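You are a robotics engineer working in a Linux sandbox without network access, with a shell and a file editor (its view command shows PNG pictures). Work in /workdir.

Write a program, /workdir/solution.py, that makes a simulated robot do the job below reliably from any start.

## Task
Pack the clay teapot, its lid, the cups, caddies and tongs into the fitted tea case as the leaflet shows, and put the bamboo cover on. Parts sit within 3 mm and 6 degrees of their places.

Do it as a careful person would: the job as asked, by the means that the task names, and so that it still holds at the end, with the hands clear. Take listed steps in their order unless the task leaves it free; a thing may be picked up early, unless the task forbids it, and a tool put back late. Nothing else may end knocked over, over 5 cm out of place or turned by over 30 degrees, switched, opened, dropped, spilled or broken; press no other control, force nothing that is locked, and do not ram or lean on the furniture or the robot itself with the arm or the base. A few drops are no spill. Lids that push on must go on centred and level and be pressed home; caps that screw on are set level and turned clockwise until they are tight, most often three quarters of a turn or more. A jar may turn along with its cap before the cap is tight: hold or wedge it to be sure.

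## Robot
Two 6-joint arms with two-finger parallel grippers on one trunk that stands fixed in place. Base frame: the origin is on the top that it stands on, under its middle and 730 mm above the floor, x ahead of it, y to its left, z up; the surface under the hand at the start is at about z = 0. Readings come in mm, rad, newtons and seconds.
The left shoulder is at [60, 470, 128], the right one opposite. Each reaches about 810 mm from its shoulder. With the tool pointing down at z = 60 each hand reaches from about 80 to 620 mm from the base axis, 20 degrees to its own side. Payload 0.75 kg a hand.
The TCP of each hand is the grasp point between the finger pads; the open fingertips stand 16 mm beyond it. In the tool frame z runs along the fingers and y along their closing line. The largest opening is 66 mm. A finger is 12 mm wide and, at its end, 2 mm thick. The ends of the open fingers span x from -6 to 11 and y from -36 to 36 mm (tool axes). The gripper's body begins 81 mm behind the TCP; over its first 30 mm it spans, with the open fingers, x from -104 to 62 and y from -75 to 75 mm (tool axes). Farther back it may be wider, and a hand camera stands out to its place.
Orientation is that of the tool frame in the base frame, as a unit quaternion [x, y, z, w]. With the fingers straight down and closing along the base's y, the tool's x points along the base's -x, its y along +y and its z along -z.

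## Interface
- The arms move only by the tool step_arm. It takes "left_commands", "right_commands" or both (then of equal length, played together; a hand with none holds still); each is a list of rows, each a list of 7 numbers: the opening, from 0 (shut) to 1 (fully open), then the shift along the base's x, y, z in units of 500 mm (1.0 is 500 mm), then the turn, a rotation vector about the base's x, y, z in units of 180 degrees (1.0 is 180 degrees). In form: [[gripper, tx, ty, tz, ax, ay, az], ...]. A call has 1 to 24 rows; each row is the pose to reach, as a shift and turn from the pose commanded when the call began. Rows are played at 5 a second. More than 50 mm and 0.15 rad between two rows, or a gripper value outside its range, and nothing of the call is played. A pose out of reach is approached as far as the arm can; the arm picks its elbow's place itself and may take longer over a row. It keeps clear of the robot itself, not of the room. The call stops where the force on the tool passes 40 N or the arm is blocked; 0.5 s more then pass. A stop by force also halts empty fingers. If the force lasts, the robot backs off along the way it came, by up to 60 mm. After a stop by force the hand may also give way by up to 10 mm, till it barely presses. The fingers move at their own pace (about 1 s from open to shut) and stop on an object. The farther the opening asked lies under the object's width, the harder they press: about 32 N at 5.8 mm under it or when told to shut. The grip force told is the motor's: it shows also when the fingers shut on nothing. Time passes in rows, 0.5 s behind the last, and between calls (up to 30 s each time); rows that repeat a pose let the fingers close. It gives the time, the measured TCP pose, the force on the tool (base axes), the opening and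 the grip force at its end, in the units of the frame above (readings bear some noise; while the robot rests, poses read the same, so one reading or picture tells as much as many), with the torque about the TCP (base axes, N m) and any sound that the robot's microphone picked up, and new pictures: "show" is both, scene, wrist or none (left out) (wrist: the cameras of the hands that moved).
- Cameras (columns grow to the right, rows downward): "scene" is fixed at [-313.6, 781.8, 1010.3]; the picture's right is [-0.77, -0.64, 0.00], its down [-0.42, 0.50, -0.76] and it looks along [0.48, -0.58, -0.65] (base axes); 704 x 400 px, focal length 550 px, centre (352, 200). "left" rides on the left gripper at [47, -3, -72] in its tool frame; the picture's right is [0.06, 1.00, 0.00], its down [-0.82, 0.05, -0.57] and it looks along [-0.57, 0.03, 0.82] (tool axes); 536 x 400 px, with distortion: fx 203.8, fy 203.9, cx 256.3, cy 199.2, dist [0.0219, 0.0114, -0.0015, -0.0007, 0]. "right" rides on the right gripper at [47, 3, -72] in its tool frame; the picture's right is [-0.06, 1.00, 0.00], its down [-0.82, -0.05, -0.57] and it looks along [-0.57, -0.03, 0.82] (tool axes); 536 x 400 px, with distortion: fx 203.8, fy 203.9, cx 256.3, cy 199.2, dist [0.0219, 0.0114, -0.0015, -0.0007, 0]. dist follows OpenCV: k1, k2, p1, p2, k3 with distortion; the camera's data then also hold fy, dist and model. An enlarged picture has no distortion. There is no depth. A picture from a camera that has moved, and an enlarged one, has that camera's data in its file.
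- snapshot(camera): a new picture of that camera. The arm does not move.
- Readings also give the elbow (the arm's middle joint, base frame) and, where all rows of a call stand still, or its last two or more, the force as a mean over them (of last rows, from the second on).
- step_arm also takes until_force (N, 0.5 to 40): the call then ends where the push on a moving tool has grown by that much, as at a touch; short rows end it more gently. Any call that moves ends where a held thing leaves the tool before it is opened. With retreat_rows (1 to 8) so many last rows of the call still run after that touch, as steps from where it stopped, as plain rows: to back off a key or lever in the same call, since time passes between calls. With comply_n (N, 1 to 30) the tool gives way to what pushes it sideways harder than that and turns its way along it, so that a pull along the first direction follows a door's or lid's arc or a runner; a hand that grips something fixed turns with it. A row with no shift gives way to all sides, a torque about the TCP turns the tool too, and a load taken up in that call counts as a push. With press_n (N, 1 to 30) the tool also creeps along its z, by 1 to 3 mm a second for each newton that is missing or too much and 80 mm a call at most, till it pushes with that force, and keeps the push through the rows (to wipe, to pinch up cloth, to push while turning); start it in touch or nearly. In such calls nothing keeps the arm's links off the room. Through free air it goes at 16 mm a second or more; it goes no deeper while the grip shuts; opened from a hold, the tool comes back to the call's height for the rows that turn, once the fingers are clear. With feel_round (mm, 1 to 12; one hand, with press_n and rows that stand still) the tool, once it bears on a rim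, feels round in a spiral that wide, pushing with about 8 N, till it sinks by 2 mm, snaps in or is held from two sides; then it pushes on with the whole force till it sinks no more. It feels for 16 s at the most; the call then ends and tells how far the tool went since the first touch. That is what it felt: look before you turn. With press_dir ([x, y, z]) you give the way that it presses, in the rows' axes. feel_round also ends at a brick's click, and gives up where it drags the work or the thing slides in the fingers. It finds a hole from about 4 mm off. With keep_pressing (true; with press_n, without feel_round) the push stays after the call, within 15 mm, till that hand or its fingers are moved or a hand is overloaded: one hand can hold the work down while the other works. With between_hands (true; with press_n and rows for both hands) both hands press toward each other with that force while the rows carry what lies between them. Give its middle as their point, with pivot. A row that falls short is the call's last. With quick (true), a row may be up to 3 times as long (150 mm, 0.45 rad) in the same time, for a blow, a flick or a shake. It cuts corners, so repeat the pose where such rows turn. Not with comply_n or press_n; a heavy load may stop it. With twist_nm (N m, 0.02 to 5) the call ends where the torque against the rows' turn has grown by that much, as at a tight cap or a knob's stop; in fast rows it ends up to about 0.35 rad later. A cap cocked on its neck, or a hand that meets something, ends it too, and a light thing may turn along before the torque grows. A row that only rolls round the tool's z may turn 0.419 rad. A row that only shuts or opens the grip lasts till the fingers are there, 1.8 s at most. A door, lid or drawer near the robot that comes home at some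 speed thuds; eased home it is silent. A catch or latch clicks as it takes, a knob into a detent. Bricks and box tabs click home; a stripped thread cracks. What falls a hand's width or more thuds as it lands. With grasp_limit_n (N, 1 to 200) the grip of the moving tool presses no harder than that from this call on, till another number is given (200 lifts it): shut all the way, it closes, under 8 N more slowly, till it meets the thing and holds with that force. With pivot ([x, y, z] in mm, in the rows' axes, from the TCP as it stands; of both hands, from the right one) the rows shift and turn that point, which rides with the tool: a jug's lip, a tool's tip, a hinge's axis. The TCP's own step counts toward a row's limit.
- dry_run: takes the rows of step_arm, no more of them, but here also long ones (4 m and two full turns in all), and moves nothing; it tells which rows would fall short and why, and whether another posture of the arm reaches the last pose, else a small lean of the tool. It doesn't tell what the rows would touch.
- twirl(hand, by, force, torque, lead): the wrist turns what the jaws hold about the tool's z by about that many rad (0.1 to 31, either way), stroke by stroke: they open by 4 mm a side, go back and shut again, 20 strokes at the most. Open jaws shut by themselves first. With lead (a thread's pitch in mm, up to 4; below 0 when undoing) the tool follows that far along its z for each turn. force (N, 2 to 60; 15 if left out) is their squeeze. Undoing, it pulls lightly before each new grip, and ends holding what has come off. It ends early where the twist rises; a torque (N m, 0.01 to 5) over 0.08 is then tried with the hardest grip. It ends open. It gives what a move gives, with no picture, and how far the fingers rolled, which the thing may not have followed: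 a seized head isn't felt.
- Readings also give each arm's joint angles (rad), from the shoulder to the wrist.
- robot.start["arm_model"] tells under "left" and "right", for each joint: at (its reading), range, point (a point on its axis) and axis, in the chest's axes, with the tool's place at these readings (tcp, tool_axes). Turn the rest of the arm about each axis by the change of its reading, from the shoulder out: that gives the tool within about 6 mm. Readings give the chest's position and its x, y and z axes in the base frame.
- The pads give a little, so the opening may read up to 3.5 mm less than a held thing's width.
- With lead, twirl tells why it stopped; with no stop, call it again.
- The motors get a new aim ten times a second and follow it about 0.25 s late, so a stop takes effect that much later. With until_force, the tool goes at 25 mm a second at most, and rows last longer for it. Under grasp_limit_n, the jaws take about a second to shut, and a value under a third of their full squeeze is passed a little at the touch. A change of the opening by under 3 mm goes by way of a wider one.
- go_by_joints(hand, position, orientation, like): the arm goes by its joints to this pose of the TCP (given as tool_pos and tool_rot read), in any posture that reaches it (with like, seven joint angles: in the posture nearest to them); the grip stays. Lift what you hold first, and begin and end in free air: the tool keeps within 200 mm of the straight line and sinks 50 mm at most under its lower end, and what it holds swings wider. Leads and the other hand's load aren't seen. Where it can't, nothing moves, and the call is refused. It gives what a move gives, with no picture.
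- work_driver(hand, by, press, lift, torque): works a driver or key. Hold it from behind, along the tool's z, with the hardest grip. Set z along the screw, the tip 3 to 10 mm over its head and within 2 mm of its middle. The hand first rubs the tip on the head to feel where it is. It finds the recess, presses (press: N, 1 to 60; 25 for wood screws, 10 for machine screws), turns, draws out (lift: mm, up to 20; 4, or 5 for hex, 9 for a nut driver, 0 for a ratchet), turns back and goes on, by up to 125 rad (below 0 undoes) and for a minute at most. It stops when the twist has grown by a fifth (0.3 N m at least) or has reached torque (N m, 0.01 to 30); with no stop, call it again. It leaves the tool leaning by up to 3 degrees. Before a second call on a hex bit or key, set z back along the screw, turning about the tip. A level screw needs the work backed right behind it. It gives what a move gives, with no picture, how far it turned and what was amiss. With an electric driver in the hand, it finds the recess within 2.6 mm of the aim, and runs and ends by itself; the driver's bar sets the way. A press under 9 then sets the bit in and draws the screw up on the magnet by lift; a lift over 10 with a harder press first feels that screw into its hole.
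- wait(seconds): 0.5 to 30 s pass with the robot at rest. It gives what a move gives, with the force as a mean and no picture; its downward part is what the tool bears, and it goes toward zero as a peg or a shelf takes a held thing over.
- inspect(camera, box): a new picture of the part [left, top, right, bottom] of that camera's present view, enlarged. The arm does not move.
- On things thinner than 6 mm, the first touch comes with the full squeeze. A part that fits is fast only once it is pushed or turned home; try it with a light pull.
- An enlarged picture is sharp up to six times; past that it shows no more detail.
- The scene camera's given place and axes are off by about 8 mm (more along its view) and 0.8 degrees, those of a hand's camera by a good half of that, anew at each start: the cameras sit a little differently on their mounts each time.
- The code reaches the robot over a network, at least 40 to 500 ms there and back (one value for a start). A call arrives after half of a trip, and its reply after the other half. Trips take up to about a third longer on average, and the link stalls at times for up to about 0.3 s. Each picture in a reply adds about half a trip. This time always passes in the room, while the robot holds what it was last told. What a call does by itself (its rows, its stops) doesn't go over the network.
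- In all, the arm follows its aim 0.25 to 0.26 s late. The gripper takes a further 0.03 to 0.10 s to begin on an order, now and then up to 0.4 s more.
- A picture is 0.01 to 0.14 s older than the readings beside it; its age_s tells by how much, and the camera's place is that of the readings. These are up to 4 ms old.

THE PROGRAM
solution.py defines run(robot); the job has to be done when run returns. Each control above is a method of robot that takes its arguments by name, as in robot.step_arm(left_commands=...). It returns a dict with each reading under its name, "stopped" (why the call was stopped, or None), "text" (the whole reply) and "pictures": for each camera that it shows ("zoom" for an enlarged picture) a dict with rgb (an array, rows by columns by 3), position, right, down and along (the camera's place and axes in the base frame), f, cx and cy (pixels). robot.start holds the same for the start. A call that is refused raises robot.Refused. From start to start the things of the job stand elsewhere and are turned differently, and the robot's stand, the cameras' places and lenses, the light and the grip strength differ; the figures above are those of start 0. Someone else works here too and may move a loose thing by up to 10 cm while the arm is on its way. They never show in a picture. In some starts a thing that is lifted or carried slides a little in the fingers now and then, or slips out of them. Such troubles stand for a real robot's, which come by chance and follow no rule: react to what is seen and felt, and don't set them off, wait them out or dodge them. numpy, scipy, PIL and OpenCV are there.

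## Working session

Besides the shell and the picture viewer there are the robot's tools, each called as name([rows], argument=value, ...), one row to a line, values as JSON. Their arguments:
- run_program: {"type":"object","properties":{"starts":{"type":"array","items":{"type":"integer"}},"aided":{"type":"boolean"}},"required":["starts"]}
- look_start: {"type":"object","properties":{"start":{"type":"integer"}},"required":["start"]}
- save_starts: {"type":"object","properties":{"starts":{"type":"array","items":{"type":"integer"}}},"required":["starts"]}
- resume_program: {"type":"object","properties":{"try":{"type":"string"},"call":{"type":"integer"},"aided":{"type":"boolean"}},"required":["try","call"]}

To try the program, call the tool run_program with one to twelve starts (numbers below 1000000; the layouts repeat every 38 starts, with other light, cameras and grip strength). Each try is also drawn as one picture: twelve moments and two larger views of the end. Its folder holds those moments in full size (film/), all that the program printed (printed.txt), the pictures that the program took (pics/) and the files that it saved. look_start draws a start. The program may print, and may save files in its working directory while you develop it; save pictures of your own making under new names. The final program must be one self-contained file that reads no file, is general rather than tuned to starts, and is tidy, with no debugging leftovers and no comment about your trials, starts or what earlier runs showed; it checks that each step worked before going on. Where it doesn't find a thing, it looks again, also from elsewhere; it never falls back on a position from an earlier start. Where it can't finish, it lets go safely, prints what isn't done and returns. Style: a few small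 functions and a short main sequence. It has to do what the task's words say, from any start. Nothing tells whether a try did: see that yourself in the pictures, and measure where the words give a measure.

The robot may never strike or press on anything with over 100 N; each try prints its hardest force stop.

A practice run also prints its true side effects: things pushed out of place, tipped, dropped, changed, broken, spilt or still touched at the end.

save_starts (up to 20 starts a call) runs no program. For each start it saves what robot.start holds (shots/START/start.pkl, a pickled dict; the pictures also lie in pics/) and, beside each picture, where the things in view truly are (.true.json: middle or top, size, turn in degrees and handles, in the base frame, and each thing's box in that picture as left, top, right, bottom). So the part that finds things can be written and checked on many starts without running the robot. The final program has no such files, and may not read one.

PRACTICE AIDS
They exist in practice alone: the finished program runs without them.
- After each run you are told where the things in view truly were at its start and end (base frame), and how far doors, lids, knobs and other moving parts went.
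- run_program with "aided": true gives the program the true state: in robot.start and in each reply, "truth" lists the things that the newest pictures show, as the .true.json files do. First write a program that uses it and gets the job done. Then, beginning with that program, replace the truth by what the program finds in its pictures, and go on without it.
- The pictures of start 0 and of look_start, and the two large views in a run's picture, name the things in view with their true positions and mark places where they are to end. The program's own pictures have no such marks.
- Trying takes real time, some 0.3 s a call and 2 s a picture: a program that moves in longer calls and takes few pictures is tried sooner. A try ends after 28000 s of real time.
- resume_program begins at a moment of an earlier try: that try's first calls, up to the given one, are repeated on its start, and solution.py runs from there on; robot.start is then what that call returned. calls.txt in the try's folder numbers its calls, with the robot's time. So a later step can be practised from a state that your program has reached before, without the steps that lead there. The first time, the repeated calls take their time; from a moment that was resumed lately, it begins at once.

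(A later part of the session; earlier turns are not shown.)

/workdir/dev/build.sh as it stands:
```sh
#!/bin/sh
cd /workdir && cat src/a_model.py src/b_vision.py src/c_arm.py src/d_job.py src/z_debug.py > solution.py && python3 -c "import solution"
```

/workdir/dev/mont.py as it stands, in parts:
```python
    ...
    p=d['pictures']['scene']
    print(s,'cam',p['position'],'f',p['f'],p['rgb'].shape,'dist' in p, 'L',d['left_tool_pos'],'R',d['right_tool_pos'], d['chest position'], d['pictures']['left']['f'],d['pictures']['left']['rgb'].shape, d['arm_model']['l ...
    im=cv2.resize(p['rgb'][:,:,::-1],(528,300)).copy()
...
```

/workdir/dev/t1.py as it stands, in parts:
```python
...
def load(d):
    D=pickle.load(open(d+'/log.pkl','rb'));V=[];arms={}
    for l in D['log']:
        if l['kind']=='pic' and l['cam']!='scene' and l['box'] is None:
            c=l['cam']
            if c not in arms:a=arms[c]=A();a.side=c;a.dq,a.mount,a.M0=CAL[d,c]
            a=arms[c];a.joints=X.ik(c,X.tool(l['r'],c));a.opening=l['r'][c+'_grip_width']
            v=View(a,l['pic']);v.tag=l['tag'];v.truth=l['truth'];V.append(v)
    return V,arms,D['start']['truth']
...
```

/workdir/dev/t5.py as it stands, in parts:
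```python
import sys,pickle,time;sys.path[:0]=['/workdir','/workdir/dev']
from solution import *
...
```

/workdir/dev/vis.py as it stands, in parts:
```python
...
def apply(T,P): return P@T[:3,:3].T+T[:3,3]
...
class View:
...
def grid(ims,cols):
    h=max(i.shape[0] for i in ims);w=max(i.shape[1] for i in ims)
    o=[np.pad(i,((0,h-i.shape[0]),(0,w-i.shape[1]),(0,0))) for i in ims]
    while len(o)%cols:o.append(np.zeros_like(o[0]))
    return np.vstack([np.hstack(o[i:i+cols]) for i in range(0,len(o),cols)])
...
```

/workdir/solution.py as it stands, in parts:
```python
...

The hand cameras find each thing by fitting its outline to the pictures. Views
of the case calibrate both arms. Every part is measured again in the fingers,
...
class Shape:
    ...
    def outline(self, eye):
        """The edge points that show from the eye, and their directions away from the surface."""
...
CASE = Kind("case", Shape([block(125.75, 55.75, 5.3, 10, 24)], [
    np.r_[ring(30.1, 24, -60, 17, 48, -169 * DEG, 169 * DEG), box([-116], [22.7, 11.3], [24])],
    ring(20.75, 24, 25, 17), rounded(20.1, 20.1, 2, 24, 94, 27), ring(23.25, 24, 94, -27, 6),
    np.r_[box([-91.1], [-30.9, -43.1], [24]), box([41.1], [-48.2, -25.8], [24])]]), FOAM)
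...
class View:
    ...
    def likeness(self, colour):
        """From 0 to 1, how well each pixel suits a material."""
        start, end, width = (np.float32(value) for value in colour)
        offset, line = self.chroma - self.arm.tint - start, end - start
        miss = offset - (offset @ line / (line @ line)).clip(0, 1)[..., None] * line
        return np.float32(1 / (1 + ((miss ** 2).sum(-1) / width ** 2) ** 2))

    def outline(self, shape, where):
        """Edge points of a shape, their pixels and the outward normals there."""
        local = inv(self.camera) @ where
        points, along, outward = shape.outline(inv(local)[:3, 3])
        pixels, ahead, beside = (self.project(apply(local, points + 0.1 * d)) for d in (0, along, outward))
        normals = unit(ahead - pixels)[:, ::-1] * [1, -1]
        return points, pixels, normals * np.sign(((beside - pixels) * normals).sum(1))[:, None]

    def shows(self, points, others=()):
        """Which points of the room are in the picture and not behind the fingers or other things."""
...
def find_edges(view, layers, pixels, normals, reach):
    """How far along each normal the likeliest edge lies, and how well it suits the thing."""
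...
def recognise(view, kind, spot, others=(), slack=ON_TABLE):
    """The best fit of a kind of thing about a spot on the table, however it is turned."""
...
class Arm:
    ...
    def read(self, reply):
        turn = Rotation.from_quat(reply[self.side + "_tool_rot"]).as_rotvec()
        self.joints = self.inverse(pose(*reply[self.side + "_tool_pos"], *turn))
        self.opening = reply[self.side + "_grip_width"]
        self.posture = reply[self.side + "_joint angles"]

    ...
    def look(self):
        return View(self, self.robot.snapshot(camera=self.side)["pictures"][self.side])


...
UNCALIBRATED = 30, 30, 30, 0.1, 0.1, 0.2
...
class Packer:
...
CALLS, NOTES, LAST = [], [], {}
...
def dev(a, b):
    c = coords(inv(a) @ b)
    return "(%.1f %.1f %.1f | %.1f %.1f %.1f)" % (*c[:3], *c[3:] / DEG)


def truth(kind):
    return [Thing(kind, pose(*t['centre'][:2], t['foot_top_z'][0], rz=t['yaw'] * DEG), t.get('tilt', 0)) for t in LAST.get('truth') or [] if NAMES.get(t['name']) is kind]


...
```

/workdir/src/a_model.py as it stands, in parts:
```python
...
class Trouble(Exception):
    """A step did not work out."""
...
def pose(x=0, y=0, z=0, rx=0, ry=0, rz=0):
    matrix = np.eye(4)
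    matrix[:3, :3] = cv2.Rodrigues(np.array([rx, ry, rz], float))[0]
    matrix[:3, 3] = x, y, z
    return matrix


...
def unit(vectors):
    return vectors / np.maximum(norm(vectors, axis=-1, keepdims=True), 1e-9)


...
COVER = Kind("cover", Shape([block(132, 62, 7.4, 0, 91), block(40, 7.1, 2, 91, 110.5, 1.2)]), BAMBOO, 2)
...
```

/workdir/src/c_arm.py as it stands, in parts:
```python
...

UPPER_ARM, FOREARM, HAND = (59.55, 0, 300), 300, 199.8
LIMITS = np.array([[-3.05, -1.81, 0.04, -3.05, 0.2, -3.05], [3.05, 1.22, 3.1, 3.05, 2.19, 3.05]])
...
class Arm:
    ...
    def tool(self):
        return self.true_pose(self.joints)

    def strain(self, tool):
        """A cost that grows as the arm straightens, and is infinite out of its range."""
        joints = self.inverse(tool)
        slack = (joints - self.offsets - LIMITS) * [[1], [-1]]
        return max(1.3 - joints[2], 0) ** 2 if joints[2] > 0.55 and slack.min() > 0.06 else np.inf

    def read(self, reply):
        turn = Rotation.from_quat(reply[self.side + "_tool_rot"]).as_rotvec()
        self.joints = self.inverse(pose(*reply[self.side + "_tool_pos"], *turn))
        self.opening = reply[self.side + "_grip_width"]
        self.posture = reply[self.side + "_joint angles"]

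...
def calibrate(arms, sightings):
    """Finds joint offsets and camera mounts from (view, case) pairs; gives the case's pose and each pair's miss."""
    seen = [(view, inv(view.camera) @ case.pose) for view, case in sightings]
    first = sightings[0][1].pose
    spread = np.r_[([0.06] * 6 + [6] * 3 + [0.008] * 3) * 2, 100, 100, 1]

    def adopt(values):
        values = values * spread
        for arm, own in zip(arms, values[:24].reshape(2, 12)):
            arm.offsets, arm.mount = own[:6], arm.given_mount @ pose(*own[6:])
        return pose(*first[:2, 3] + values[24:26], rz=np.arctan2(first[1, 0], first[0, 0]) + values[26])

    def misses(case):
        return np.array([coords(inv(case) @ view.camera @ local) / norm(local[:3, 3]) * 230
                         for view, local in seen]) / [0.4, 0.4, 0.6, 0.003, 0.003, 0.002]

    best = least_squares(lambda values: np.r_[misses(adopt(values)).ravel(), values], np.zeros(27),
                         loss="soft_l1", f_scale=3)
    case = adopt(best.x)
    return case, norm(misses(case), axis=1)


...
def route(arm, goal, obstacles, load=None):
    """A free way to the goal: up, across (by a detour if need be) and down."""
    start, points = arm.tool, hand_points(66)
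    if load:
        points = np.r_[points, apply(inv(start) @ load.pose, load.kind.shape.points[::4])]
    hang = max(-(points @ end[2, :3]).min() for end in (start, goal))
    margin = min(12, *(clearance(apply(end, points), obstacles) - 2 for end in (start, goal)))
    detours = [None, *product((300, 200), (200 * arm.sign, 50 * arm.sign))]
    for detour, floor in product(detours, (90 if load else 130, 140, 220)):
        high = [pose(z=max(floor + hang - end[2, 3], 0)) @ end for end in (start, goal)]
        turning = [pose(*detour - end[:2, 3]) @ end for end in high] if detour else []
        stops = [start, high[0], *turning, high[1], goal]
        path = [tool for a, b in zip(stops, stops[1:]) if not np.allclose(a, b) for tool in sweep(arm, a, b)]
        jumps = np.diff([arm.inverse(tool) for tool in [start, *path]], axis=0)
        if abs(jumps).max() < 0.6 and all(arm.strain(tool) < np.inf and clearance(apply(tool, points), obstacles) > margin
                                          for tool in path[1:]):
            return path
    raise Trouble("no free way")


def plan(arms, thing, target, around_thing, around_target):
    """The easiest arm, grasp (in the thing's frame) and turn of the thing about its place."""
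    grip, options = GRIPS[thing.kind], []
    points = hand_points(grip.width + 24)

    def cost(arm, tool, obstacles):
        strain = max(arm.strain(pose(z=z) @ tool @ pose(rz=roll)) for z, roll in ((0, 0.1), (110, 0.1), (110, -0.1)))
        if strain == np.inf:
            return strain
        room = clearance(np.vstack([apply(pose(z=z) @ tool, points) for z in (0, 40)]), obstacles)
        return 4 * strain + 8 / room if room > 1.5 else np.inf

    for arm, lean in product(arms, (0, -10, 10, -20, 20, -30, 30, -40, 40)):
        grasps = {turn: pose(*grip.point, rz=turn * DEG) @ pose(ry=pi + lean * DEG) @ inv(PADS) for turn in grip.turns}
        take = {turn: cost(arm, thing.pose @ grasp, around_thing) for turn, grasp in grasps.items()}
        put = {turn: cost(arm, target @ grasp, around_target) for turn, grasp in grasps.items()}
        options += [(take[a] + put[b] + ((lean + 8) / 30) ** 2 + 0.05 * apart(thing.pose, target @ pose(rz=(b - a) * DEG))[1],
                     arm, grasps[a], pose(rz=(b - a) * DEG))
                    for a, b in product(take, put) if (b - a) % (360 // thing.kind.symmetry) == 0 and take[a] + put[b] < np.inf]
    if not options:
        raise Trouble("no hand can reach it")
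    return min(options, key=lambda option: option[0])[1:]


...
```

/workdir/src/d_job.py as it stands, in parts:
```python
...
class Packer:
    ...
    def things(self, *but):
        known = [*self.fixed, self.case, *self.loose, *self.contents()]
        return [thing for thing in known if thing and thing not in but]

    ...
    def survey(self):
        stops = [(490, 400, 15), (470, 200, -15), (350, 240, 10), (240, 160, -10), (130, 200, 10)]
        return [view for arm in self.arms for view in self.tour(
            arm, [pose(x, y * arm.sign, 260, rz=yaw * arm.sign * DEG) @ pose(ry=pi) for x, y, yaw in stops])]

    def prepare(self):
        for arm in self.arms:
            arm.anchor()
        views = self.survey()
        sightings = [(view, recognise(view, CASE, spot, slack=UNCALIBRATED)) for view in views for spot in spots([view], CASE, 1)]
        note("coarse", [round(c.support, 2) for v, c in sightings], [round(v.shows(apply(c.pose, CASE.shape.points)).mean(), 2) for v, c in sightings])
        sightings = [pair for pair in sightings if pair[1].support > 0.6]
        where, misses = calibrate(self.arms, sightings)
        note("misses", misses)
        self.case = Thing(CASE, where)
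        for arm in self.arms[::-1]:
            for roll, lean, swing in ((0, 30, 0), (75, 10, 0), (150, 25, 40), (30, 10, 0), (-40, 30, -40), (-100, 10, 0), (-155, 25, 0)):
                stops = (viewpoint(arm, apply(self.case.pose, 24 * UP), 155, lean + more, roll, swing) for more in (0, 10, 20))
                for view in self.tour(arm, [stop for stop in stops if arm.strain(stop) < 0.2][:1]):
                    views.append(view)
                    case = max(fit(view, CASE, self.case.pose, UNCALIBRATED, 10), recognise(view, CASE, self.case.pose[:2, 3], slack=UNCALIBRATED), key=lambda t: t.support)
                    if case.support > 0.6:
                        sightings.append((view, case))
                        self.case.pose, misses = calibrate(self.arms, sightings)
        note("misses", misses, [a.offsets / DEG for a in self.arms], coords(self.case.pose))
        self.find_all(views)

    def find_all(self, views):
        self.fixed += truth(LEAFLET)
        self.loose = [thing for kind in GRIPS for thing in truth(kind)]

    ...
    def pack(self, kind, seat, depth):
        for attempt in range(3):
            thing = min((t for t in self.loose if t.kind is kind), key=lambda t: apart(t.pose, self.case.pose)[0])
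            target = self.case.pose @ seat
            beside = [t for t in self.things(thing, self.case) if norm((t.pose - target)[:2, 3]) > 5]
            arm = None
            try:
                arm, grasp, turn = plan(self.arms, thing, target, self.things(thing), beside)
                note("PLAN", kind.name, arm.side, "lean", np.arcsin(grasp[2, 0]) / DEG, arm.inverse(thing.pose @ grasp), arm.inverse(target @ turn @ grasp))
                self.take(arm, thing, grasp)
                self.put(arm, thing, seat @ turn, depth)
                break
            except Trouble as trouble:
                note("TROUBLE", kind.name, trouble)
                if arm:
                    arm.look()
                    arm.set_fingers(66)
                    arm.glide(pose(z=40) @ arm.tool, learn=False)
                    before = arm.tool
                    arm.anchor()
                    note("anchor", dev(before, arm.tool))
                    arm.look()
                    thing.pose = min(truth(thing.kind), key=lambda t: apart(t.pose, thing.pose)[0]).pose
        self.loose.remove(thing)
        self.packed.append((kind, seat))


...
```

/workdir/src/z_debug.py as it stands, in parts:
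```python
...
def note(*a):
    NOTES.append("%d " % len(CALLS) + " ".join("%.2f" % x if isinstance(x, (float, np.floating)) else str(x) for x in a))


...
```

```bash
cd /workdir && head -22 runs/008_start1/notes.txt | cut -c1-330; echo; head -16 runs/008_start9/notes.txt | cut -c1-330; grep -A2 REPLY runs/008_start9/notes.txt | head -8 | cut -c1-700; cat dev/t5.txt
```

```text
24 coarse [np.float32(0.81), np.float64(0.89), np.float64(0.44), np.float64(0.52), np.float64(0.22), np.float64(0.71), np.float64(0.75), np.float64(0.38)] [np.float64(0.21), np.float64(0.37), np.float64(0.7), np.float64(0.23), np.float64(0.27), np.float64(0.29), np.float64(0.81), np.float64(0.62)]
24 misses [2.12 2.06 3.31 3.53]
53 misses [  3.9    4.09  66.58  70.33  19.16  39.48 105.44 143.56 109.63] [array([  1.22,   9.31,  -7.75, -24.07,  -1.38,  23.31]), array([ 1.74,  5.08, -5.99, -2.7 ,  0.14, 19.57])] [292.46 -19.66   0.     0.     0.    -1.47]
53 PLAN tongs right lean -30.00 [ 0.86  0.77  1.15  0.47  0.89 -1.02] [ 1.08  0.42  1.72  0.51  0.61 -0.95]
56 see tongs 0.20 (7.7 -0.0 -0.0 | -0.0 -0.0 0.5)
56 TROUBLE tongs it is not where it was
60 anchor (-0.4 -0.0 -1.0 | 0.1 -0.0 -0.2)
61 PLAN tongs right lean -30.00 [ 0.86  0.77  1.15  0.47  0.89 -1.02] [ 1.08  0.42  1.72  0.51  0.61 -0.95]
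63 see tongs 0.21 (7.1 -0.3 -0.2 | -0.0 -0.0 1.3)
63 TROUBLE tongs it is not where it was
67 anchor (-0.2 0.1 -0.7 | -0.1 -0.1 0.0)
68 PLAN tongs right lean -30.00 [ 0.86  0.77  1.15  0.47  0.89 -1.02] [ 1.08  0.42  1.72  0.51  0.61 -0.95]
70 see tongs 0.21 (7.1 -0.5 -0.1 | 0.0 -0.0 1.0)
70 TROUBLE tongs it is not where it was
74 anchor (-1.1 -0.3 -1.2 | 0.2 -0.0 -0.0)
75 PLAN teapot left lean -10.00 [-1.37  0.56  1.35 -0.11  1.37  2.5 ] [-1.02  0.45  1.5  -0.09  1.04  0.48]
79 see teapot 0.06 (0.1 -1.1 0.0 | 0.0 -0.0 -0.8)
79 TROUBLE teapot it is not where it was
83 anchor (-0.3 -0.1 -0.7 | -0.1 -0.1 -0.1)
84 PLAN teapot left lean -10.00 [-1.37  0.56  1.35 -0.11  1.37  2.5 ] [-1.02  0.45  1.5  -0.09  1.04  0.48]
86 see teapot 0.07 (0.7 -4.0 -0.0 | -0.0 0.0 0.4)
86 TROUBLE teapot it is not where it was

24 coarse [np.float64(0.79), np.float64(0.77), np.float64(0.71), np.float64(0.14), np.float64(0.76), np.float64(0.73), np.float64(0.15), np.float64(0.22)] [np.float64(0.51), np.float64(0.82), np.float64(0.76), np.float64(0.55), np.float64(0.34), np.float64(0.32), np.float64(0.69), np.float64(0.25)]
24 misses [ 1.11  1.37  1.69 26.78  4.35]
54 misses [ 8.1   5.81  6.36 28.72 20.4  94.54 16.32 84.23 58.34 90.46] [array([-1.  ,  0.46, -8.83, -3.4 , 10.01, -5.19]), array([ -4.21,   0.02, -24.89,   4.14,  23.83, -10.59])] [343.29  73.19   0.    -0.    -0.    -1.63]
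54 PLAN tongs left lean -10.00 [-0.61  0.58  1.4  -0.15  1.04  0.93] [-0.92  0.33  1.78 -0.15  0.9   0.8 ]
57 see tongs 0.42 (-11.7 -5.8 0.5 | -0.1 0.0 2.7)
59 see tongs 0.15 (3.1 -1.0 0.0 | 0.1 -0.0 -0.2)
59 TROUBLE tongs it is not where it was
63 anchor (-0.8 0.6 -1.0 | -0.1 -0.2 0.0)
64 PLAN tongs left lean -10.00 [-0.61  0.58  1.4  -0.15  1.04  0.93] [-0.92  0.33  1.78 -0.15  0.9   0.8 ]
66 see tongs 0.32 (-19.4 -6.8 0.3 | -0.1 -0.0 3.1)
66 TROUBLE tongs it is not where it was
70 anchor (-0.5 -0.4 -1.0 | 0.0 0.0 0.0)
71 PLAN tongs left lean -10.00 [-0.61  0.58  1.4  -0.15  1.04  0.93] [-0.92  0.33  1.78 -0.15  0.9   0.8 ]
73 see tongs 0.32 (-19.2 -6.8 0.3 | -0.1 -0.0 3.8)
73 TROUBLE tongs it is not where it was
77 anchor (-0.4 -0.0 -0.6 | 0.0 0.0 0.0)
164 REPLY step_arm stopped in row 12 (right hand): the force on the tool passed its limit at 54 N (the readings are from after the stop); the commanded pose is now the measured one ["right joints allow a turn about the tool's z of: [1.396, -4.538]", 'stops so far: 1, the hardest at 54 N', 'stopped in row 12 (right hand): the force on the tool passed its limit at 54 N (the readings are from after the stop); the commanded pose is now the measured one']
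164 TROUBLE cup stopped in row 12 (right hand): the force on the tool passed its limit at 54 N (the readings are from after the stop); the commanded pose is now the measured one
168 anchor (-1.3 -1.0 -0.7 | 0.4 -0.4 0.2)
--
170 REPLY step_arm stopped in row 4 (right hand): the force on the tool passed its limit at 46 N (the readings are from after the stop); the commanded pose is now the measured one ["right joints allow a turn about the tool's z of: [1.396, -4.538]", 'stops so far: 2, the hardest at 54 N', 'stopped in row 4 (right hand): the force on the tool passed its limit at 46 N (the readings are from after the stop); the commanded pose is now the measured one']
170 TROUBLE cup stopped in row 4 (right hand): the force on the tool passed its limit at 46 N (the readings are from after the stop); the commanded pose is now the measured one
174 anchor (0.3 -0.4 -0.4 | 0.0 0.3 -0.1)
--
0 r-20/1.1/25,25/13 l-10/1.4/25,16/11 l-10/1.3/25,25/8 r-20/1.3/25,15/8 r-20/1.2/25,17/13 r-20/1.2/25,25/15 r-20/1.2/25,23/15 r-10/1.3/24,25/11 r-10/1.4/25,15/10 l-30/1.0/25,25/17 7
1 r-30/1.0/17,25/8 l-10/1.2/25,16/22 l-10/1.3/25,25/8 r-10/1.3/25,14/10 r-10/1.3/25,18/12 r-10/1.3/25,25/11 r-10/1.2/25,25/15 r-10/1.5/25,25/10 r-10/1.7/25,15/9 l-20/1.1/25,25/13 8
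2 l-10/1.1/25,25/9 l-0/1.4/25,16/22 l-10/1.4/25,25/7 l-10/1.2/25,10/10 r-20/1.1/25,17/8 r-30/1.3/25,25/13 r-30/1.3/25,25/14 r-20/1.3/25,25/8 r-10/1.3/25,15/11 l-20/1.3/25,25/17 7
3 r-10/0.9/14,25/9 l-10/1.2/25,16/15 l-20/1.3/25,25/8 r-10/1.5/25,14/9 r-10/1.4/25,18/8 r-10/1.4/25,25/13 r-10/1.4/25,25/13 r-10/1.2/25,25/8 r-10/1.8/25,15/12 l-30/0.9/25,25/17 8
4 r-10/1.1/15,25/28 l-20/1.1/25,15/23 l-20/1.2/25,25/9 r-10/1.2/25,14/10 r-10/1.2/25,18/10 r-10/1.2/25,25/10 r-20/1.3/15,25/23 r-10/1.5/25,25/14 r-20/1.3/25,17/9 l-40/0.9/25,25/25 7
5 l-10/1.8/25,25/7 l-0/1.5/25,16/17 l-10/1.6/25,25/8 l-10/1.1/25,12/10 r-30/1.1/25,17/9 r-30/1.1/25,25/13 r-30/1.0/25,23/14 l-20/1.2/21,18/7 r-40/1.2/25,18/10 l-10/1.3/25,25/14 7
6 r-10/1.1/21,25/24 l-20/1.2/25,15/21 l-20/1.1/25,25/9 r-10/1.7/25,14/9 r-10/1.7/25,18/9 r-10/1.7/25,25/12 r-10/1.4/25,25/13 r-10/1.5/25,25/7 r-10/2.0/25,15/8 l-40/1.2/25,25/14 9
7 l-10/1.3/25,25/10 l-0/1.1/5,16/17 l-10/1.3/25,25/8 r-10/1.5/24,14/11 r-10/1.5/25,18/9 r-10/1.4/25,25/10 r-10/1.4/25,25/12 r+10/1.4/14,25/12 r-10/1.8/25,15/8 l-20/1.1/25,25/20 10
8 r-20/1.0/21,25/9 l-20/1.2/25,15/19 l-20/1.1/25,25/9 r-10/1.4/25,14/9 r-10/1.3/25,18/9 r-10/1.3/25,25/12 r-10/1.3/12,25/14 r-10/1.5/25,25/14 r-10/1.7/25,15/11 l-40/1.2/25,25/23 8
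9 l-10/1.3/16,25/9 l-0/1.3/25,16/13 l-10/1.4/25,25/10 l-10/1.2/25,10/9 l-10/1.1/24,18/10 r-30/1.2/25,25/10 r-30/1.2/25,25/15 r-30/0.8/21,25/13 r-20/1.4/25,17/9 l-30/1.0/25,25/15 7
10 l-10/0.8/25,25/11 l-0/1.1/25,16/29 l-20/1.2/25,25/11 r-20/1.2/25,15/10 r-10/1.2/25,18/8 r-20/1.3/25,25/9 r-20/1.3/25,25/14 r-10/1.4/25,25/7 r-10/1.6/25,15/13 l-20/1.1/25,25/16 9
11 r-30/1.2/24,25/10 l-10/1.4/25,16/13 l-10/1.4/25,25/7 r-20/1.2/25,15/9 r-20/1.2/25,17/10 r-20/1.1/25,24/11 r-20/1.1/25,25/15 r-10/1.2/25,25/14 r-10/1.4/25,15/10 l-30/1.3/25,25/23 8
12 TONGS:no hand can reach it l-10/1.2/25,16/18 l-20/1.4/25,25/8 r-10/1.2/25,14/9 r-10/1.2/25,18/9 r-10/1.2/25,25/10 r-20/1.4/25,25/11 r-10/1.4/25,25/9 r-10/1.6/25,15/11 l-30/1.2/25,25/14 8
13 l-10/1.4/25,25/8 l-10/1.5/25,16/17 l-10/1.4/25,25/8 l-20/1.1/17,9/7 l-10/1.1/25,18/8 r-20/1.1/25,24/9 r-20/1.1/25,23/18 r-10/1.2/25,25/9 r-10/1.3/25,15/12 l-30/1.0/25,25/40 7
14 r-10/0.8/25,25/29 l+10/1.2/25,16/25 l-20/1.4/25,25/8 r-10/1.2/25,14/9 r-10/1.2/25,18/9 r-10/1.2/25,25/11 r-20/1.4/25,25/13 r-10/1.5/25,25/8 r-10/1.6/25,15/12 l-30/1.1/25,25/36 10
15 l-30/0.9/13,25/24 l-40/1.1/25,15/14 l-40/1.1/20,25/8 r-10/1.3/25,12/10 r-10/1.2/25,18/14 r-10/1.2/23,24/10 r-10/1.2/25,25/12 l-20/1.2/25,25/13 r-20/0.8/25,4/9 l-30/1.0/25,25/16 8
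16 l-20/1.2/21,25/9 l-10/1.3/25,16/20 l-10/1.5/25,25/7 l-10/1.2/25,12/9 r-20/1.1/23,17/8 r-20/1.1/25,24/12 r-30/1.3/25,25/15 r-10/1.2/25,25/10 r-30/1.4/25,17/15 l-20/1.4/25,25/16 8
17 r+10/0.8/25,25/31 l-30/1.2/25,15/15 l-30/1.2/25,25/11 r-10/1.4/25,14/11 r-10/1.4/25,18/10 r-10/1.3/25,25/11 r-10/1.3/25,25/10 r-10/1.3/23,25/6 r-10/1.7/25,15/10 l-40/0.8/25,25/17 9
18 r-0/1.0/25,25/31 l-20/1.3/25,15/19 l-20/1.3/25,25/7 r-10/1.3/25,14/8 r-10/1.3/25,18/8 r-10/1.2/25,25/9 r-10/1.2/25,25/10 r-10/1.5/25,25/11 r-10/1.7/23,15/12 l-30/1.0/25,25/15 8
19 l-20/1.0/25,25/25 l-10/1.4/25,16/22 l-10/1.4/25,25/8 r-20/1.2/25,15/8 r-20/1.2/25,17/10 r-20/1.2/25,24/10 r-20/1.2/25,23/14 r-40/1.2/19,25/11 r-10/1.4/25,15/12 l-20/1.0/25,25/27 7
20 r-10/1.2/24,25/8 l-30/1.1/25,15/13 l-30/1.0/25,25/12 l-20/1.3/25,14/7 r-20/1.3/25,15/9 r-20/1.3/25,16/13 r-20/1.2/24,24/16 r-20/0.9/25,18/23 SIX-SIDED CADDY:no hand can reach it l-40/1.0/25,25/13 9
21 l-20/1.0/25,10/21 l-10/1.5/25,16/14 l-10/1.4/25,25/9 r-20/1.1/25,15/12 r-20/1.1/25,17/10 r-20/1.1/25,24/11 r-20/1.1/25,23/15 r-20/1.3/25,25/9 r-10/1.2/21,15/11 l-30/1.2/25,25/34 10
22 l-10/1.6/25,25/7 l-0/1.5/25,16/11 l-10/1.4/25,25/8 r-20/1.3/25,15/10 r-20/1.3/25,17/12 r-20/1.2/25,25/13 r-20/1.2/25,25/15 r-20/1.1/6,25/8 r-10/1.4/25,15/10 l-10/1.3/25,25/17 9
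23 r-40/0.9/5,25/10 l-30/1.2/25,15/21 r-20/1.3/25,25/9 r-10/1.6/25,14/9 r-10/1.5/25,18/8 r-10/1.5/25,25/9 r-10/1.5/25,25/10 r-10/1.1/19,25/7 r-10/1.7/25,15/14 COVER:no hand can reach it 10
24 TONGS:no hand can reach it l-10/1.5/25,16/21 l-10/1.4/25,25/9 r-20/1.3/25,15/13 r-20/1.3/25,17/9 r-20/1.2/25,25/10 r-20/1.2/25,25/13 r-10/1.3/25,25/8 r-30/1.0/25,17/10 l-20/1.3/25,25/15 8
25 r-30/1.2/16,25/9 l-10/1.3/25,16/22 l-10/1.2/15,25/16 r-10/1.4/25,14/11 r-10/1.4/25,18/10 r-10/1.3/25,25/11 r-10/1.3/19,25/13 r-0/1.3/23,25/11 r-10/1.7/25,15/12 l-30/1.3/25,25/14 9
26 r-30/1.2/20,25/9 l-0/1.3/25,16/31 l-10/1.4/25,25/8 r-10/1.3/25,14/9 l-20/1.3/25,15/14 r-10/1.2/25,25/11 r-10/1.2/12,25/14 r-10/1.5/25,25/9 r-10/1.6/25,15/14 l-20/1.2/25,25/20 9
27 r-20/0.8/5,25/24 l-10/1.4/25,16/11 l-10/1.3/25,25/8 r-10/1.5/25,14/11 r-10/1.4/25,18/10 r-10/1.4/25,25/13 r-10/1.4/25,25/15 r-30/1.3/21,21/10 r-10/1.4/25,15/8 l-30/1.3/25,25/16 7
28 r-0/1.4/16,11/29 l-20/1.3/25,15/14 r-10/1.4/25,25/9 r-10/1.4/25,12/11 r-10/1.4/25,18/13 r-10/1.3/13,25/15 r-10/1.3/25,25/16 l-20/1.2/25,25/12 l-20/1.3/25,17/15 l-20/1.4/25,25/15 10
29 l-20/0.9/25,25/9 l+10/1.2/25,16/17 l-20/1.3/25,25/8 r-20/1.2/14,15/9 r-20/1.3/25,17/9 r-10/1.2/25,25/10 r-10/1.2/25,25/11 r-10/1.2/25,25/9 r-10/1.6/25,15/10 l-30/1.1/25,25/16 7
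30 r-30/1.0/17,25/17 l-10/1.2/25,16/11 l-10/1.3/25,25/16 l-10/1.2/25,12/10 r-20/1.3/25,15/11 r-20/1.3/23,16/13 r-20/1.2/25,19/14 r-20/0.8/25,18/11 r-20/1.1/25,17/14 l-30/1.0/25,25/17 8
31 l-20/1.3/25,25/24 l-10/1.8/25,16/10 l-10/1.5/25,25/8 l-10/1.3/25,14/10 l-30/1.3/25,17/18 r-30/1.1/25,25/10 r-30/1.0/25,25/14 r-20/1.2/25,25/14 r-20/1.2/25,17/12 l-10/1.3/25,25/17 6
32 l-0/1.2/25,25/25 l-10/1.8/25,16/11 l-10/1.6/25,25/7 r-10/1.2/25,14/9 r-10/1.2/25,18/10 r-20/1.4/25,25/9 r+10/1.2/21,25/23 r-10/1.2/25,25/11 r-10/1.6/25,15/10 l-10/1.4/25,25/15 8
33 l-20/1.2/16,25/29 l-10/1.8/25,16/9 l-20/1.6/20,25/10 r-30/1.2/25,13/11 r-30/1.2/25,17/12 r-30/1.2/25,25/14 r-30/1.1/25,25/16 r-20/1.3/25,25/9 r-20/1.3/25,17/10 l-20/1.4/25,25/14 6
34 r-10/1.5/25,25/8 l+20/1.1/25,16/19 l-30/1.3/25,25/9 r-10/1.6/25,14/11 r-30/1.0/25,17/11 r-10/1.5/25,25/11 r-10/1.5/25,25/13 r-10/1.4/25,25/11 r-10/1.5/25,15/12 l-40/1.1/25,25/34 7
35 l-20/0.9/25,25/20 l-10/1.4/25,16/14 l-10/1.4/25,25/8 r-10/1.3/23,14/11 r-10/1.3/25,18/9 r-10/1.3/25,25/12 r-10/1.2/25,25/13 r-10/1.3/25,25/19 r-10/1.5/25,15/10 l-20/1.2/25,25/17 10
36 l-20/1.0/25,25/9 l-20/1.2/25,15/13 r-20/1.3/25,25/9 r-10/1.4/25,14/8 r-10/1.5/25,18/8 r-10/1.5/23,25/11 r-10/1.4/25,25/13 r-10/1.7/25,25/9 r-10/1.8/25,15/9 l-30/1.0/25,25/16 8
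37 r-10/0.9/10,25/11 l-30/1.2/21,15/12 l-30/1.1/25,25/7 r-10/1.6/25,14/8 r-10/1.6/25,18/8 r-10/1.5/25,25/11 r-0/1.4/19,25/11 r-10/1.8/25,25/10 r-10/1.2/22,15/12 l-40/1.0/25,25/13 7
```

```bash
cd /workdir && cat > dev/rp.py <<'E'
import sys,pickle,time,glob;sys.path[:0]=['/workdir','/workdir/dev']
from solution import *
import solution as S
from vis import grid
class R: pass
def load(d,lo=0,hi=1e9):
    r=R();r.start,C=pickle.load(open(d+'/log.pkl','rb'));p=Packer(r);A={a.side:a for a in p.arms};V=[]
    for i,(name,kw,rep) in enumerate(C):
        if isinstance(rep,str):continue
        if 'left_tool_pos' in rep:
            for a in p.arms:a.read(rep)
        if name=='snapshot' and lo<=i+1<=hi:
            v=View(A[kw['camera']],rep['pictures'][kw['camera']]);v.i=i+1;v.truth=rep.get('truth');V.append(v)
    return p,V,C
def tr(src,kind):
    LAST['truth']=src;return truth(kind)
def rgb(v):
    m,a,b=cv2.split(v.tones);g=m-(a+b)/6;return np.dstack([g+b/2,g,g+a/2])
def draw(v,things=(),k=1,others=(),gain=0,text=''):
    im=cv2.convertScaleAbs(cv2.resize(rgb(v)*(.6+.4*v.clear[...,None]),None,fx=k,fy=k,interpolation=cv2.INTER_CUBIC),alpha=1.4)
    pt=lambda p:tuple(((p+.5)*k*16-8).astype(int))
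    for t in things:
        P,uv,n=v.outline(t.kind.shape,t.pose);s=v.shows(apply(t.pose,P),others);uv,n=uv[s],n[s]
        if not s.any():continue
        off,w=find_edges(v,np.dstack([v.tones,v.likeness(t.kind.colour)]),uv,n,1.5)
        for p,m,o,w in zip(uv,n,off,w):
            cv2.circle(im,pt(p),8,(0,255,0) if w>.5 and abs(o)<1 else (255,0,255),-1,cv2.LINE_AA,4)
            if w>0 and gain:cv2.line(im,pt(p),pt(p+m*o*gain),(255,255,0),1,cv2.LINE_AA,4)
    cv2.putText(im,'%s %s %s'%(getattr(v,'i',''),' '.join('%.2f'%t.support for t in things),text),(4,16),0,.5,(0,255,255),1)
    return im
E
cat > dev/t6.py <<'E'
from rp import *
p,V,C=load('runs/008_start1',0,54);W=tr(p.robot.start['truth'],CASE)[0].pose;ims=[]
for v in V:
    c=recognise(v,CASE,W[:2,3],slack=UNCALIBRATED);ims.append(draw(v,[c],.6));print(v.i,v.arm.side,v.joints,round(c.support,2),dev(W,c.pose))
cv2.imwrite('dev/a.png',grid(ims,5))
E
python3 dev/t6.py
```

```text
5 left [-0.16  0.29  1.07 -0.01  1.78 -0.42] 0.0 (15.4 -7.6 0.0 | 0.0 0.0 84.0)
7 left [-0.58  0.57  0.62  0.    1.95 -0.32] 0.44 (-26.4 27.5 -0.7 | -2.6 6.2 0.2)
9 left [-0.67  0.03  1.41 -0.    1.69 -0.84] 0.89 (-19.3 24.3 -23.8 | 2.5 3.5 0.7)
11 left [-1.04 -0.    1.46 -0.    1.68 -0.87] 0.7 (-12.1 31.8 -10.0 | 5.9 2.1 0.8)
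13 left [-1.31 -0.27  1.74  0.    1.66 -1.49] 0.46 (-5.2 37.5 0.4 | -6.5 -15.3 177.4)
16 right [ 0.16  0.29  1.07 -0.    1.78  0.42] 0.0 (44.1 -33.0 0.0 | 0.0 0.0 84.0)
18 right [0.58 0.57 0.61 0.01 1.95 0.32] 0.03 (-6.1 -13.8 2.3 | 0.1 0.0 36.8)
20 right [ 0.67  0.04  1.4  -0.    1.69  0.84] 0.72 (6.6 -7.7 -0.2 | -2.4 0.5 -0.0)
22 right [ 1.05 -0.01  1.46 -0.    1.67  0.88] 0.75 (15.9 -2.3 -5.0 | -0.7 -1.1 -0.2)
24 right [ 1.31 -0.27  1.74 -0.    1.66  1.48] 0.79 (18.2 2.0 -9.2 | -0.5 -1.7 0.1)
26 right [ 1.08 -0.01  1.9  -0.    0.77  0.02] 0.75 (14.7 -0.5 -5.8 | -1.2 -1.9 -0.6)
28 right [1.06 0.28 1.3  0.03 1.41 1.29] 0.87 (14.5 -1.9 -0.6 | -0.9 -1.9 -0.3)
30 right [ 0.75 -0.    1.6   0.45  1.38  1.39] 0.81 (9.4 -7.9 -2.3 | -1.8 -0.5 0.6)
32 right [1.   0.19 1.2  0.06 1.65 0.38] 0.86 (15.4 -5.1 -2.4 | -0.8 -1.5 -0.1)
34 right [ 1.3  -0.01  1.61 -0.43  1.34  0.33] 0.83 (18.6 2.0 -5.9 | -0.5 -1.9 -1.5)
36 right [ 1.08  0.2   1.3   0.06  1.55 -1.98] 0.85 (15.6 -3.1 -2.3 | -1.9 -1.4 -0.2)
39 right [ 1.13 -0.27  2.21  0.03  0.63 -2.98] 0.74 (15.0 2.3 -9.8 | -0.3 -1.6 -0.3)
43 left [-1.15 -0.07  1.89  0.43  0.8  -0.42] 0.8 (0.4 13.8 -1.7 | 3.9 1.4 -0.7)
45 left [-1.18  0.3   1.24  0.43  1.43  0.87] 0.77 (5.0 19.5 -2.4 | 3.8 0.7 0.1)
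47 left [-1.4   0.14  1.62  0.8   1.16  1.14] 0.73 (13.3 10.4 4.7 | 4.0 -0.5 -1.4)
49 left [-1.16  0.33  1.19  0.41  1.45  0.1 ] 0.79 (2.1 22.4 -2.9 | 4.4 1.2 0.1)
51 left [-0.88  0.13  1.62 -0.06  1.12  0.03] 0.8 (-7.4 15.1 -14.3 | 3.1 2.8 -0.5)
53 left [-1.12  0.27  1.29  0.41  1.41 -2.12] 0.7 (-6.1 17.7 -6.2 | 2.7 3.5 0.5)
```

View /workdir/dev/a.png

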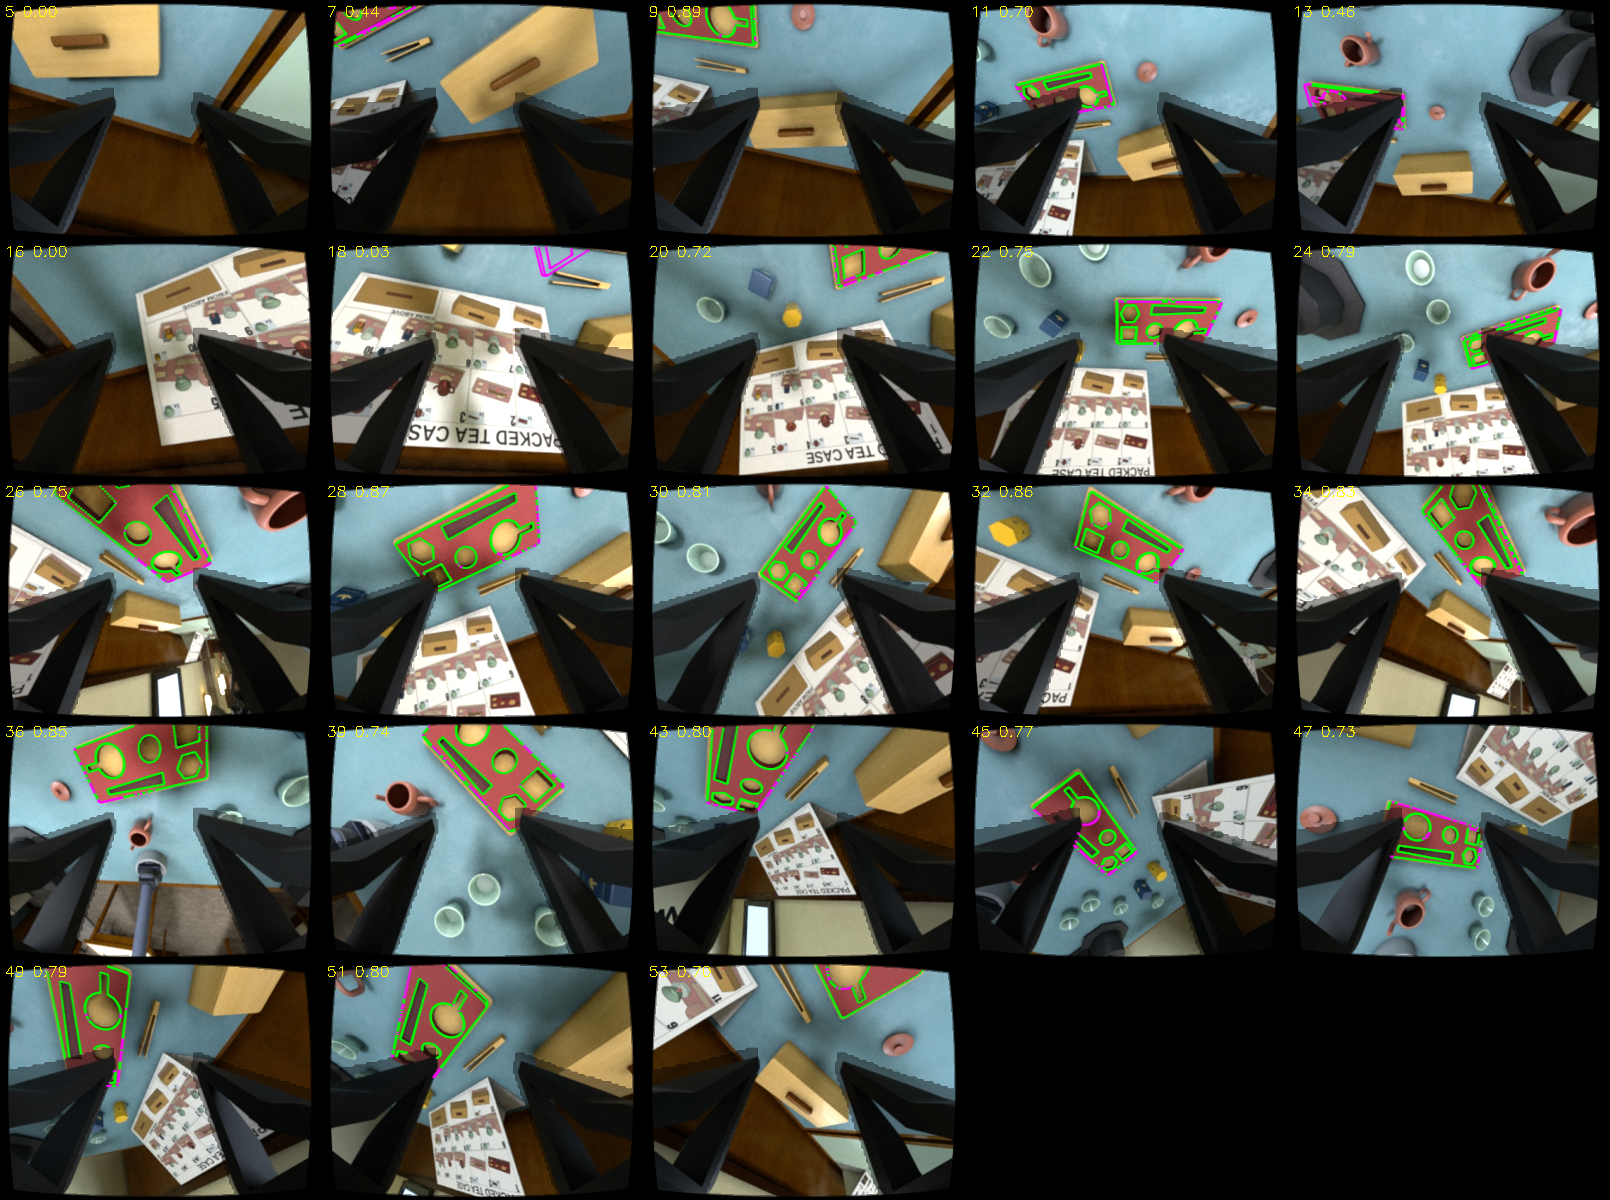

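```bash
cd /workdir && python3 - <<'E'
import re
s=open('src/c_arm.py').read()
s=s.replace('''    """Finds joint offsets and camera mounts from (view, case) pairs; gives the case's pose and each pair's miss."""
    seen = [(view, inv(view.camera) @ case.pose) for view, case in sightings]
    first = sightings[0][1].pose
''','''    """Finds joint offsets and camera mounts from views, each with the case's pose in its camera's frame.

    Gives the case's pose in the room, and how badly each sighting fits.
    """
    first = sightings[0][0].camera @ sightings[0][1]
''').replace('for view, local in seen]','for view, local in sightings]')
s=s.replace('''    def read(self, reply):''','''    def drawn_in(self, tool):
        """The pose, shifted level toward the shoulder if the arm would be nearly straight there."""
        wrist = tool[:3, 3] - HAND * tool[:3, 2] - self.shoulder
        excess = norm(wrist[:2]) - np.sqrt(max(REACH ** 2 - wrist[2] ** 2, 0))
        return pose(*-max(excess, 0) * unit(wrist[:2])) @ tool

    def read(self, reply):''')
s=s.replace("UPPER_ARM, FOREARM, HAND = (59.55, 0, 300), 300, 199.8","UPPER_ARM, FOREARM, HAND, REACH = (59.55, 0, 300), 300, 199.8, 590")
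s=s.replace("joints[2] > 0.55","joints[2] > 0.62")
s=s.replace("path = [tool for a, b in zip","path = [arm.drawn_in(tool) for a, b in zip")
s=s.replace('''    def cost(arm, tool, obstacles):
        strain = max(arm.strain(pose(z=z) @ tool @ pose(rz=roll)) for z, roll in ((0, 0.1), (110, 0.1), (110, -0.1)))''','''    def cost(arm, tool, rise, obstacles):
        strain = max(arm.strain(pose(z=z) @ tool @ pose(rz=roll)) for z, roll in ((0, 0), (rise, 0.1), (rise, -0.1)))''')
s=s.replace("cost(arm, thing.pose @ grasp, around_thing)","cost(arm, thing.pose @ grasp, 40, around_thing)").replace("cost(arm, target @ grasp, around_target)","cost(arm, target @ grasp, 100 if thing.kind is COVER else 45, around_target)")
open('src/c_arm.py','w').write(s)
s=open('src/d_job.py').read()
s=s.replace("stops = [(490, 400, 15), (470, 200, -15), (350, 240, 10), (240, 160, -10), (130, 200, 10)]","stops = [(470, 400, 15), (420, 180, -15), (310, 330, 10), (220, 120, -10), (160, 280, 10), (90, 190, -5)]")
s=s.replace("sightings = [pair for pair in sightings if pair[1].support > 0.6]","sightings = [(view, inv(view.camera) @ case.pose) for view, case in sightings if case.support > 0.6]")
s=s.replace("sightings.append((view, case))","sightings.append((view, inv(view.camera) @ case.pose))")
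s=s.replace('''note("coarse", [round(c.support, 2) for v, c in sightings], [round(v.shows(apply(c.pose, CASE.shape.points)).mean(), 2) for v, c in sightings])''','''note("coarse", np.array([c.support for v, c in sightings]), np.array([v.shows(apply(c.pose, CASE.shape.points)).mean() for v, c in sightings]))''')
s=s.replace("        self.find_all(views)\n","        if np.median(misses) > 5:\n            raise Trouble('calibration')\n        self.find_all(views)\n")
s=s.replace("        self.loose.remove(thing)\n","        else:\n            raise Trouble('gave up')\n        self.loose.remove(thing)\n")
open('src/d_job.py','w').write(s)
E
dev/build.sh; python3 dev/t5.py 12 20 23 24; python3 - <<'E'
import sys;sys.path[:0]=['dev']
import lay
for s,n in((12,'tongs'),(24,'tongs'),(20,'six'),(23,'cover')):
    print(s,[(t['name'],t['centre'],t['yaw']) for t in lay.things(s) if n in t['name'] or 'case' in t['name'] or 'leaf' in t['name']])
E
```

```text
12 r-10/0.5/25,25/22 l-10/1.2/25,16/18 l-10/1.2/25,25/8 r-10/1.2/25,14/9 r-10/1.2/25,18/9 r-10/1.2/25,25/10 r-10/1.2/25,25/11 r-10/1.4/25,25/9 r-10/1.6/25,15/11 l-30/1.2/25,25/14 9
20 r-10/1.2/24,25/8 l-30/1.1/25,15/13 l-30/1.0/25,25/12 l-10/1.1/25,14/7 r-10/1.1/25,18/9 r-10/1.0/25,24/13 r-10/1.0/25,25/16 r-20/0.9/25,18/23 r+20/0.6/25,6/18 l-30/0.8/25,25/13 9
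23 r-30/0.5/13,25/10 l-20/1.0/25,15/21 r-10/1.1/25,25/9 r-10/1.6/25,14/9 r-10/1.2/25,18/8 r-10/1.2/25,25/9 r-10/1.2/25,25/10 r-10/1.1/19,25/7 r-10/1.7/25,15/14 l-40/0.5/25,25/17 8
24 TONGS:no hand can reach it l-10/1.5/25,16/21 l-10/1.2/25,25/9 r-10/1.0/25,14/9 r-10/1.0/25,18/9 r-20/1.2/25,25/10 r-20/1.2/25,25/13 r-10/1.3/25,25/8 r-30/1.0/25,17/10 l-20/1.3/25,25/15 8
12 [('fitted tea case', [318.0, -16.0, 12.0], -89.0), ('bamboo tongs', [453.0, -7.0, 9.0], 49.0), ('leaflet', [635.0, -211.0, 133.0], -92.0)]
24 [('fitted tea case', [297.0, 38.0, 12.0], -93.0), ('bamboo tongs', [483.0, -152.0, 9.0], -72.0), ('leaflet', [638.0, -126.0, 133.0], -88.0)]
20 [('fitted tea case', [324.0, -20.0, 12.0], 94.0), ('six-sided caddy', [331.0, -301.0, 31.0], -42.0), ('leaflet', [631.0, -203.0, 133.0], -94.0)]
23 [('fitted tea case', [318.0, -91.0, 12.0], -93.0), ('bamboo cover', [582.0, 171.0, 56.0], 86.0), ('leaflet', [636.0, -201.0, 133.0], -93.0)]
```

run_program(starts=[1,9,22], aided=true)

```text
start 1: the program ran to its end; ended at 499 s after 397 calls; force stops 0; side effects: none; picture: runs/009_start1/film.png
truly, at the start (base frame, mm): fitted tea case middle [290.0, -18.0, 12.0], turned -84.0 degrees; bamboo tongs middle [402.0, 27.0, 9.0], turned -86.0 degrees; clay teapot middle [131.0, 9.0, 30.0], turned 140.0 degrees; clay lid middle [256.0, 210.0, 13.0], turned -59.0 degrees; celadon cup middle [154.0, -200.0, 19.0], turned -173.0 degrees; celadon cup middle [336.0, -429.0, 19.0], turned -162.0 degrees; celadon cup middle [210.0, -309.0, 19.0], turned -116.0 degrees; celadon cup middle [67.0, -214.0, 19.0], turned -164.0 degrees; square caddy middle [313.0, -294.0, 31.0], turned -41.0 degrees; six-sided caddy middle [389.0, -252.0, 31.0], turned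 -37.0 degrees; bamboo cover middle [489.0, 254.0, 56.0], turned 110.0 degrees; leaflet middle [570.0, -225.0, 133.0], turned -88.0 degrees
truly, at the end (base frame, mm): fitted tea case middle [290.0, -18.0, 12.0], turned -84.0 degrees; bamboo tongs middle [250.0, 7.0, 29.0], turned -83.0 degrees; clay teapot middle [301.0, 44.0, 40.0], turned -83.0 degrees; clay lid middle [301.0, 42.0, 76.0], turned -50.0 degrees; square caddy middle [328.0, -108.0, 41.0], turned 6.0 degrees; bamboo cover middle [289.0, -19.0, 66.0], turned 96.0 degrees; leaflet middle [570.0, -225.0, 133.0], turned -88.0 degrees
397 calls 801 s 60 cpu 0 troubles

start 9: the program ran to its end; ended at 464 s after 401 calls; force stops 0; side effects: none; picture: runs/009_start9/film.png
truly, at the start (base frame, mm): fitted tea case middle [342.0, 65.0, 12.0], turned -96.0 degrees; bamboo tongs middle [466.0, 147.0, 9.0], turned -84.0 degrees; clay teapot middle [127.0, 316.0, 30.0], turned -78.0 degrees; clay lid middle [338.0, 346.0, 13.0], turned 118.0 degrees; celadon cup middle [124.0, -23.0, 19.0], turned -96.0 degrees; celadon cup middle [255.0, -172.0, 19.0], turned 147.0 degrees; celadon cup middle [176.0, 87.0, 19.0], turned 58.0 degrees; celadon cup middle [360.0, -364.0, 19.0], turned -121.0 degrees; square caddy middle [488.0, -9.0, 31.0], turned 11.0 degrees; six-sided caddy middle [388.0, -176.0, 31.0], turned 72.0 degrees; bamboo cover middle [605.0, 376.0, 56.0], turned -61.0 degrees; leaflet middle [631.0, -114.0, 133.0], turned -91.0 degrees
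truly, at the end (base frame, mm): fitted tea case middle [342.0, 65.0, 12.0], turned -96.0 degrees; clay teapot middle [366.0, 124.0, 40.0], turned -95.0 degrees; celadon cup middle [357.0, 39.0, 41.0], turned -92.0 degrees; celadon cup middle [357.0, 38.0, 53.0], turned 147.0 degrees; celadon cup middle [357.0, 38.0, 29.0], turned 54.0 degrees; celadon cup middle [356.0, 37.0, 65.0], turned -123.0 degrees; square caddy middle [359.0, -31.0, 41.0], turned 84.0 degrees; bamboo cover middle [341.0, 66.0, 66.0], turned -96.0 degrees
401 calls 757 s 58 cpu 1 troubles

start 22: the program ran to its end; ended at 530 s after 394 calls; force stops 0; side effects: none; picture: runs/009_start22/film.png
truly, at the start (base frame, mm): fitted tea case middle [265.0, 50.0, 12.0], turned -90.0 degrees; bamboo tongs middle [128.0, 16.0, 9.0], turned -86.0 degrees; clay teapot middle [155.0, 317.0, 30.0], turned -31.0 degrees; clay lid middle [136.0, 180.0, 13.0], turned 25.0 degrees; celadon cup middle [258.0, -181.0, 19.0], turned 1.0 degrees; celadon cup middle [39.0, -195.0, 19.0], turned 15.0 degrees; celadon cup middle [256.0, -370.0, 19.0], turned -102.0 degrees; celadon cup middle [320.0, -267.0, 19.0], turned -170.0 degrees; square caddy middle [378.0, 10.0, 31.0], turned -127.0 degrees; six-sided caddy middle [376.0, -184.0, 31.0], turned -143.0 degrees; bamboo cover middle [425.0, 394.0, 56.0], turned -96.0 degrees; leaflet middle [570.0, -125.0, 133.0], turned -93.0 degrees
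truly, at the end (base frame, mm): fitted tea case middle [265.0, 50.0, 12.0], turned -90.0 degrees; bamboo tongs middle [229.0, 74.0, 25.0], turned -90.0 degrees; clay teapot middle [282.0, 110.0, 40.0], turned -89.0 degrees; clay lid middle [283.0, 109.0, 76.0], turned 27.0 degrees; celadon cup middle [283.0, 26.0, 29.0], turned -3.0 degrees; celadon cup middle [284.0, 27.0, 53.0], turned 17.0 degrees; celadon cup middle [284.0, 28.0, 65.0], turned -110.0 degrees; celadon cup middle [283.0, 27.0, 41.0], turned -167.0 degrees; square caddy middle [292.0, -44.0, 41.0], turned -91.0 degrees; six-sided caddy middle [239.0, -44.0, 41.0], turned -149.0 degrees; bamboo cover middle [264.0, 51.0, 66.0], turned -90.0 degrees
394 calls 829 s 53 cpu 1 troubles
```

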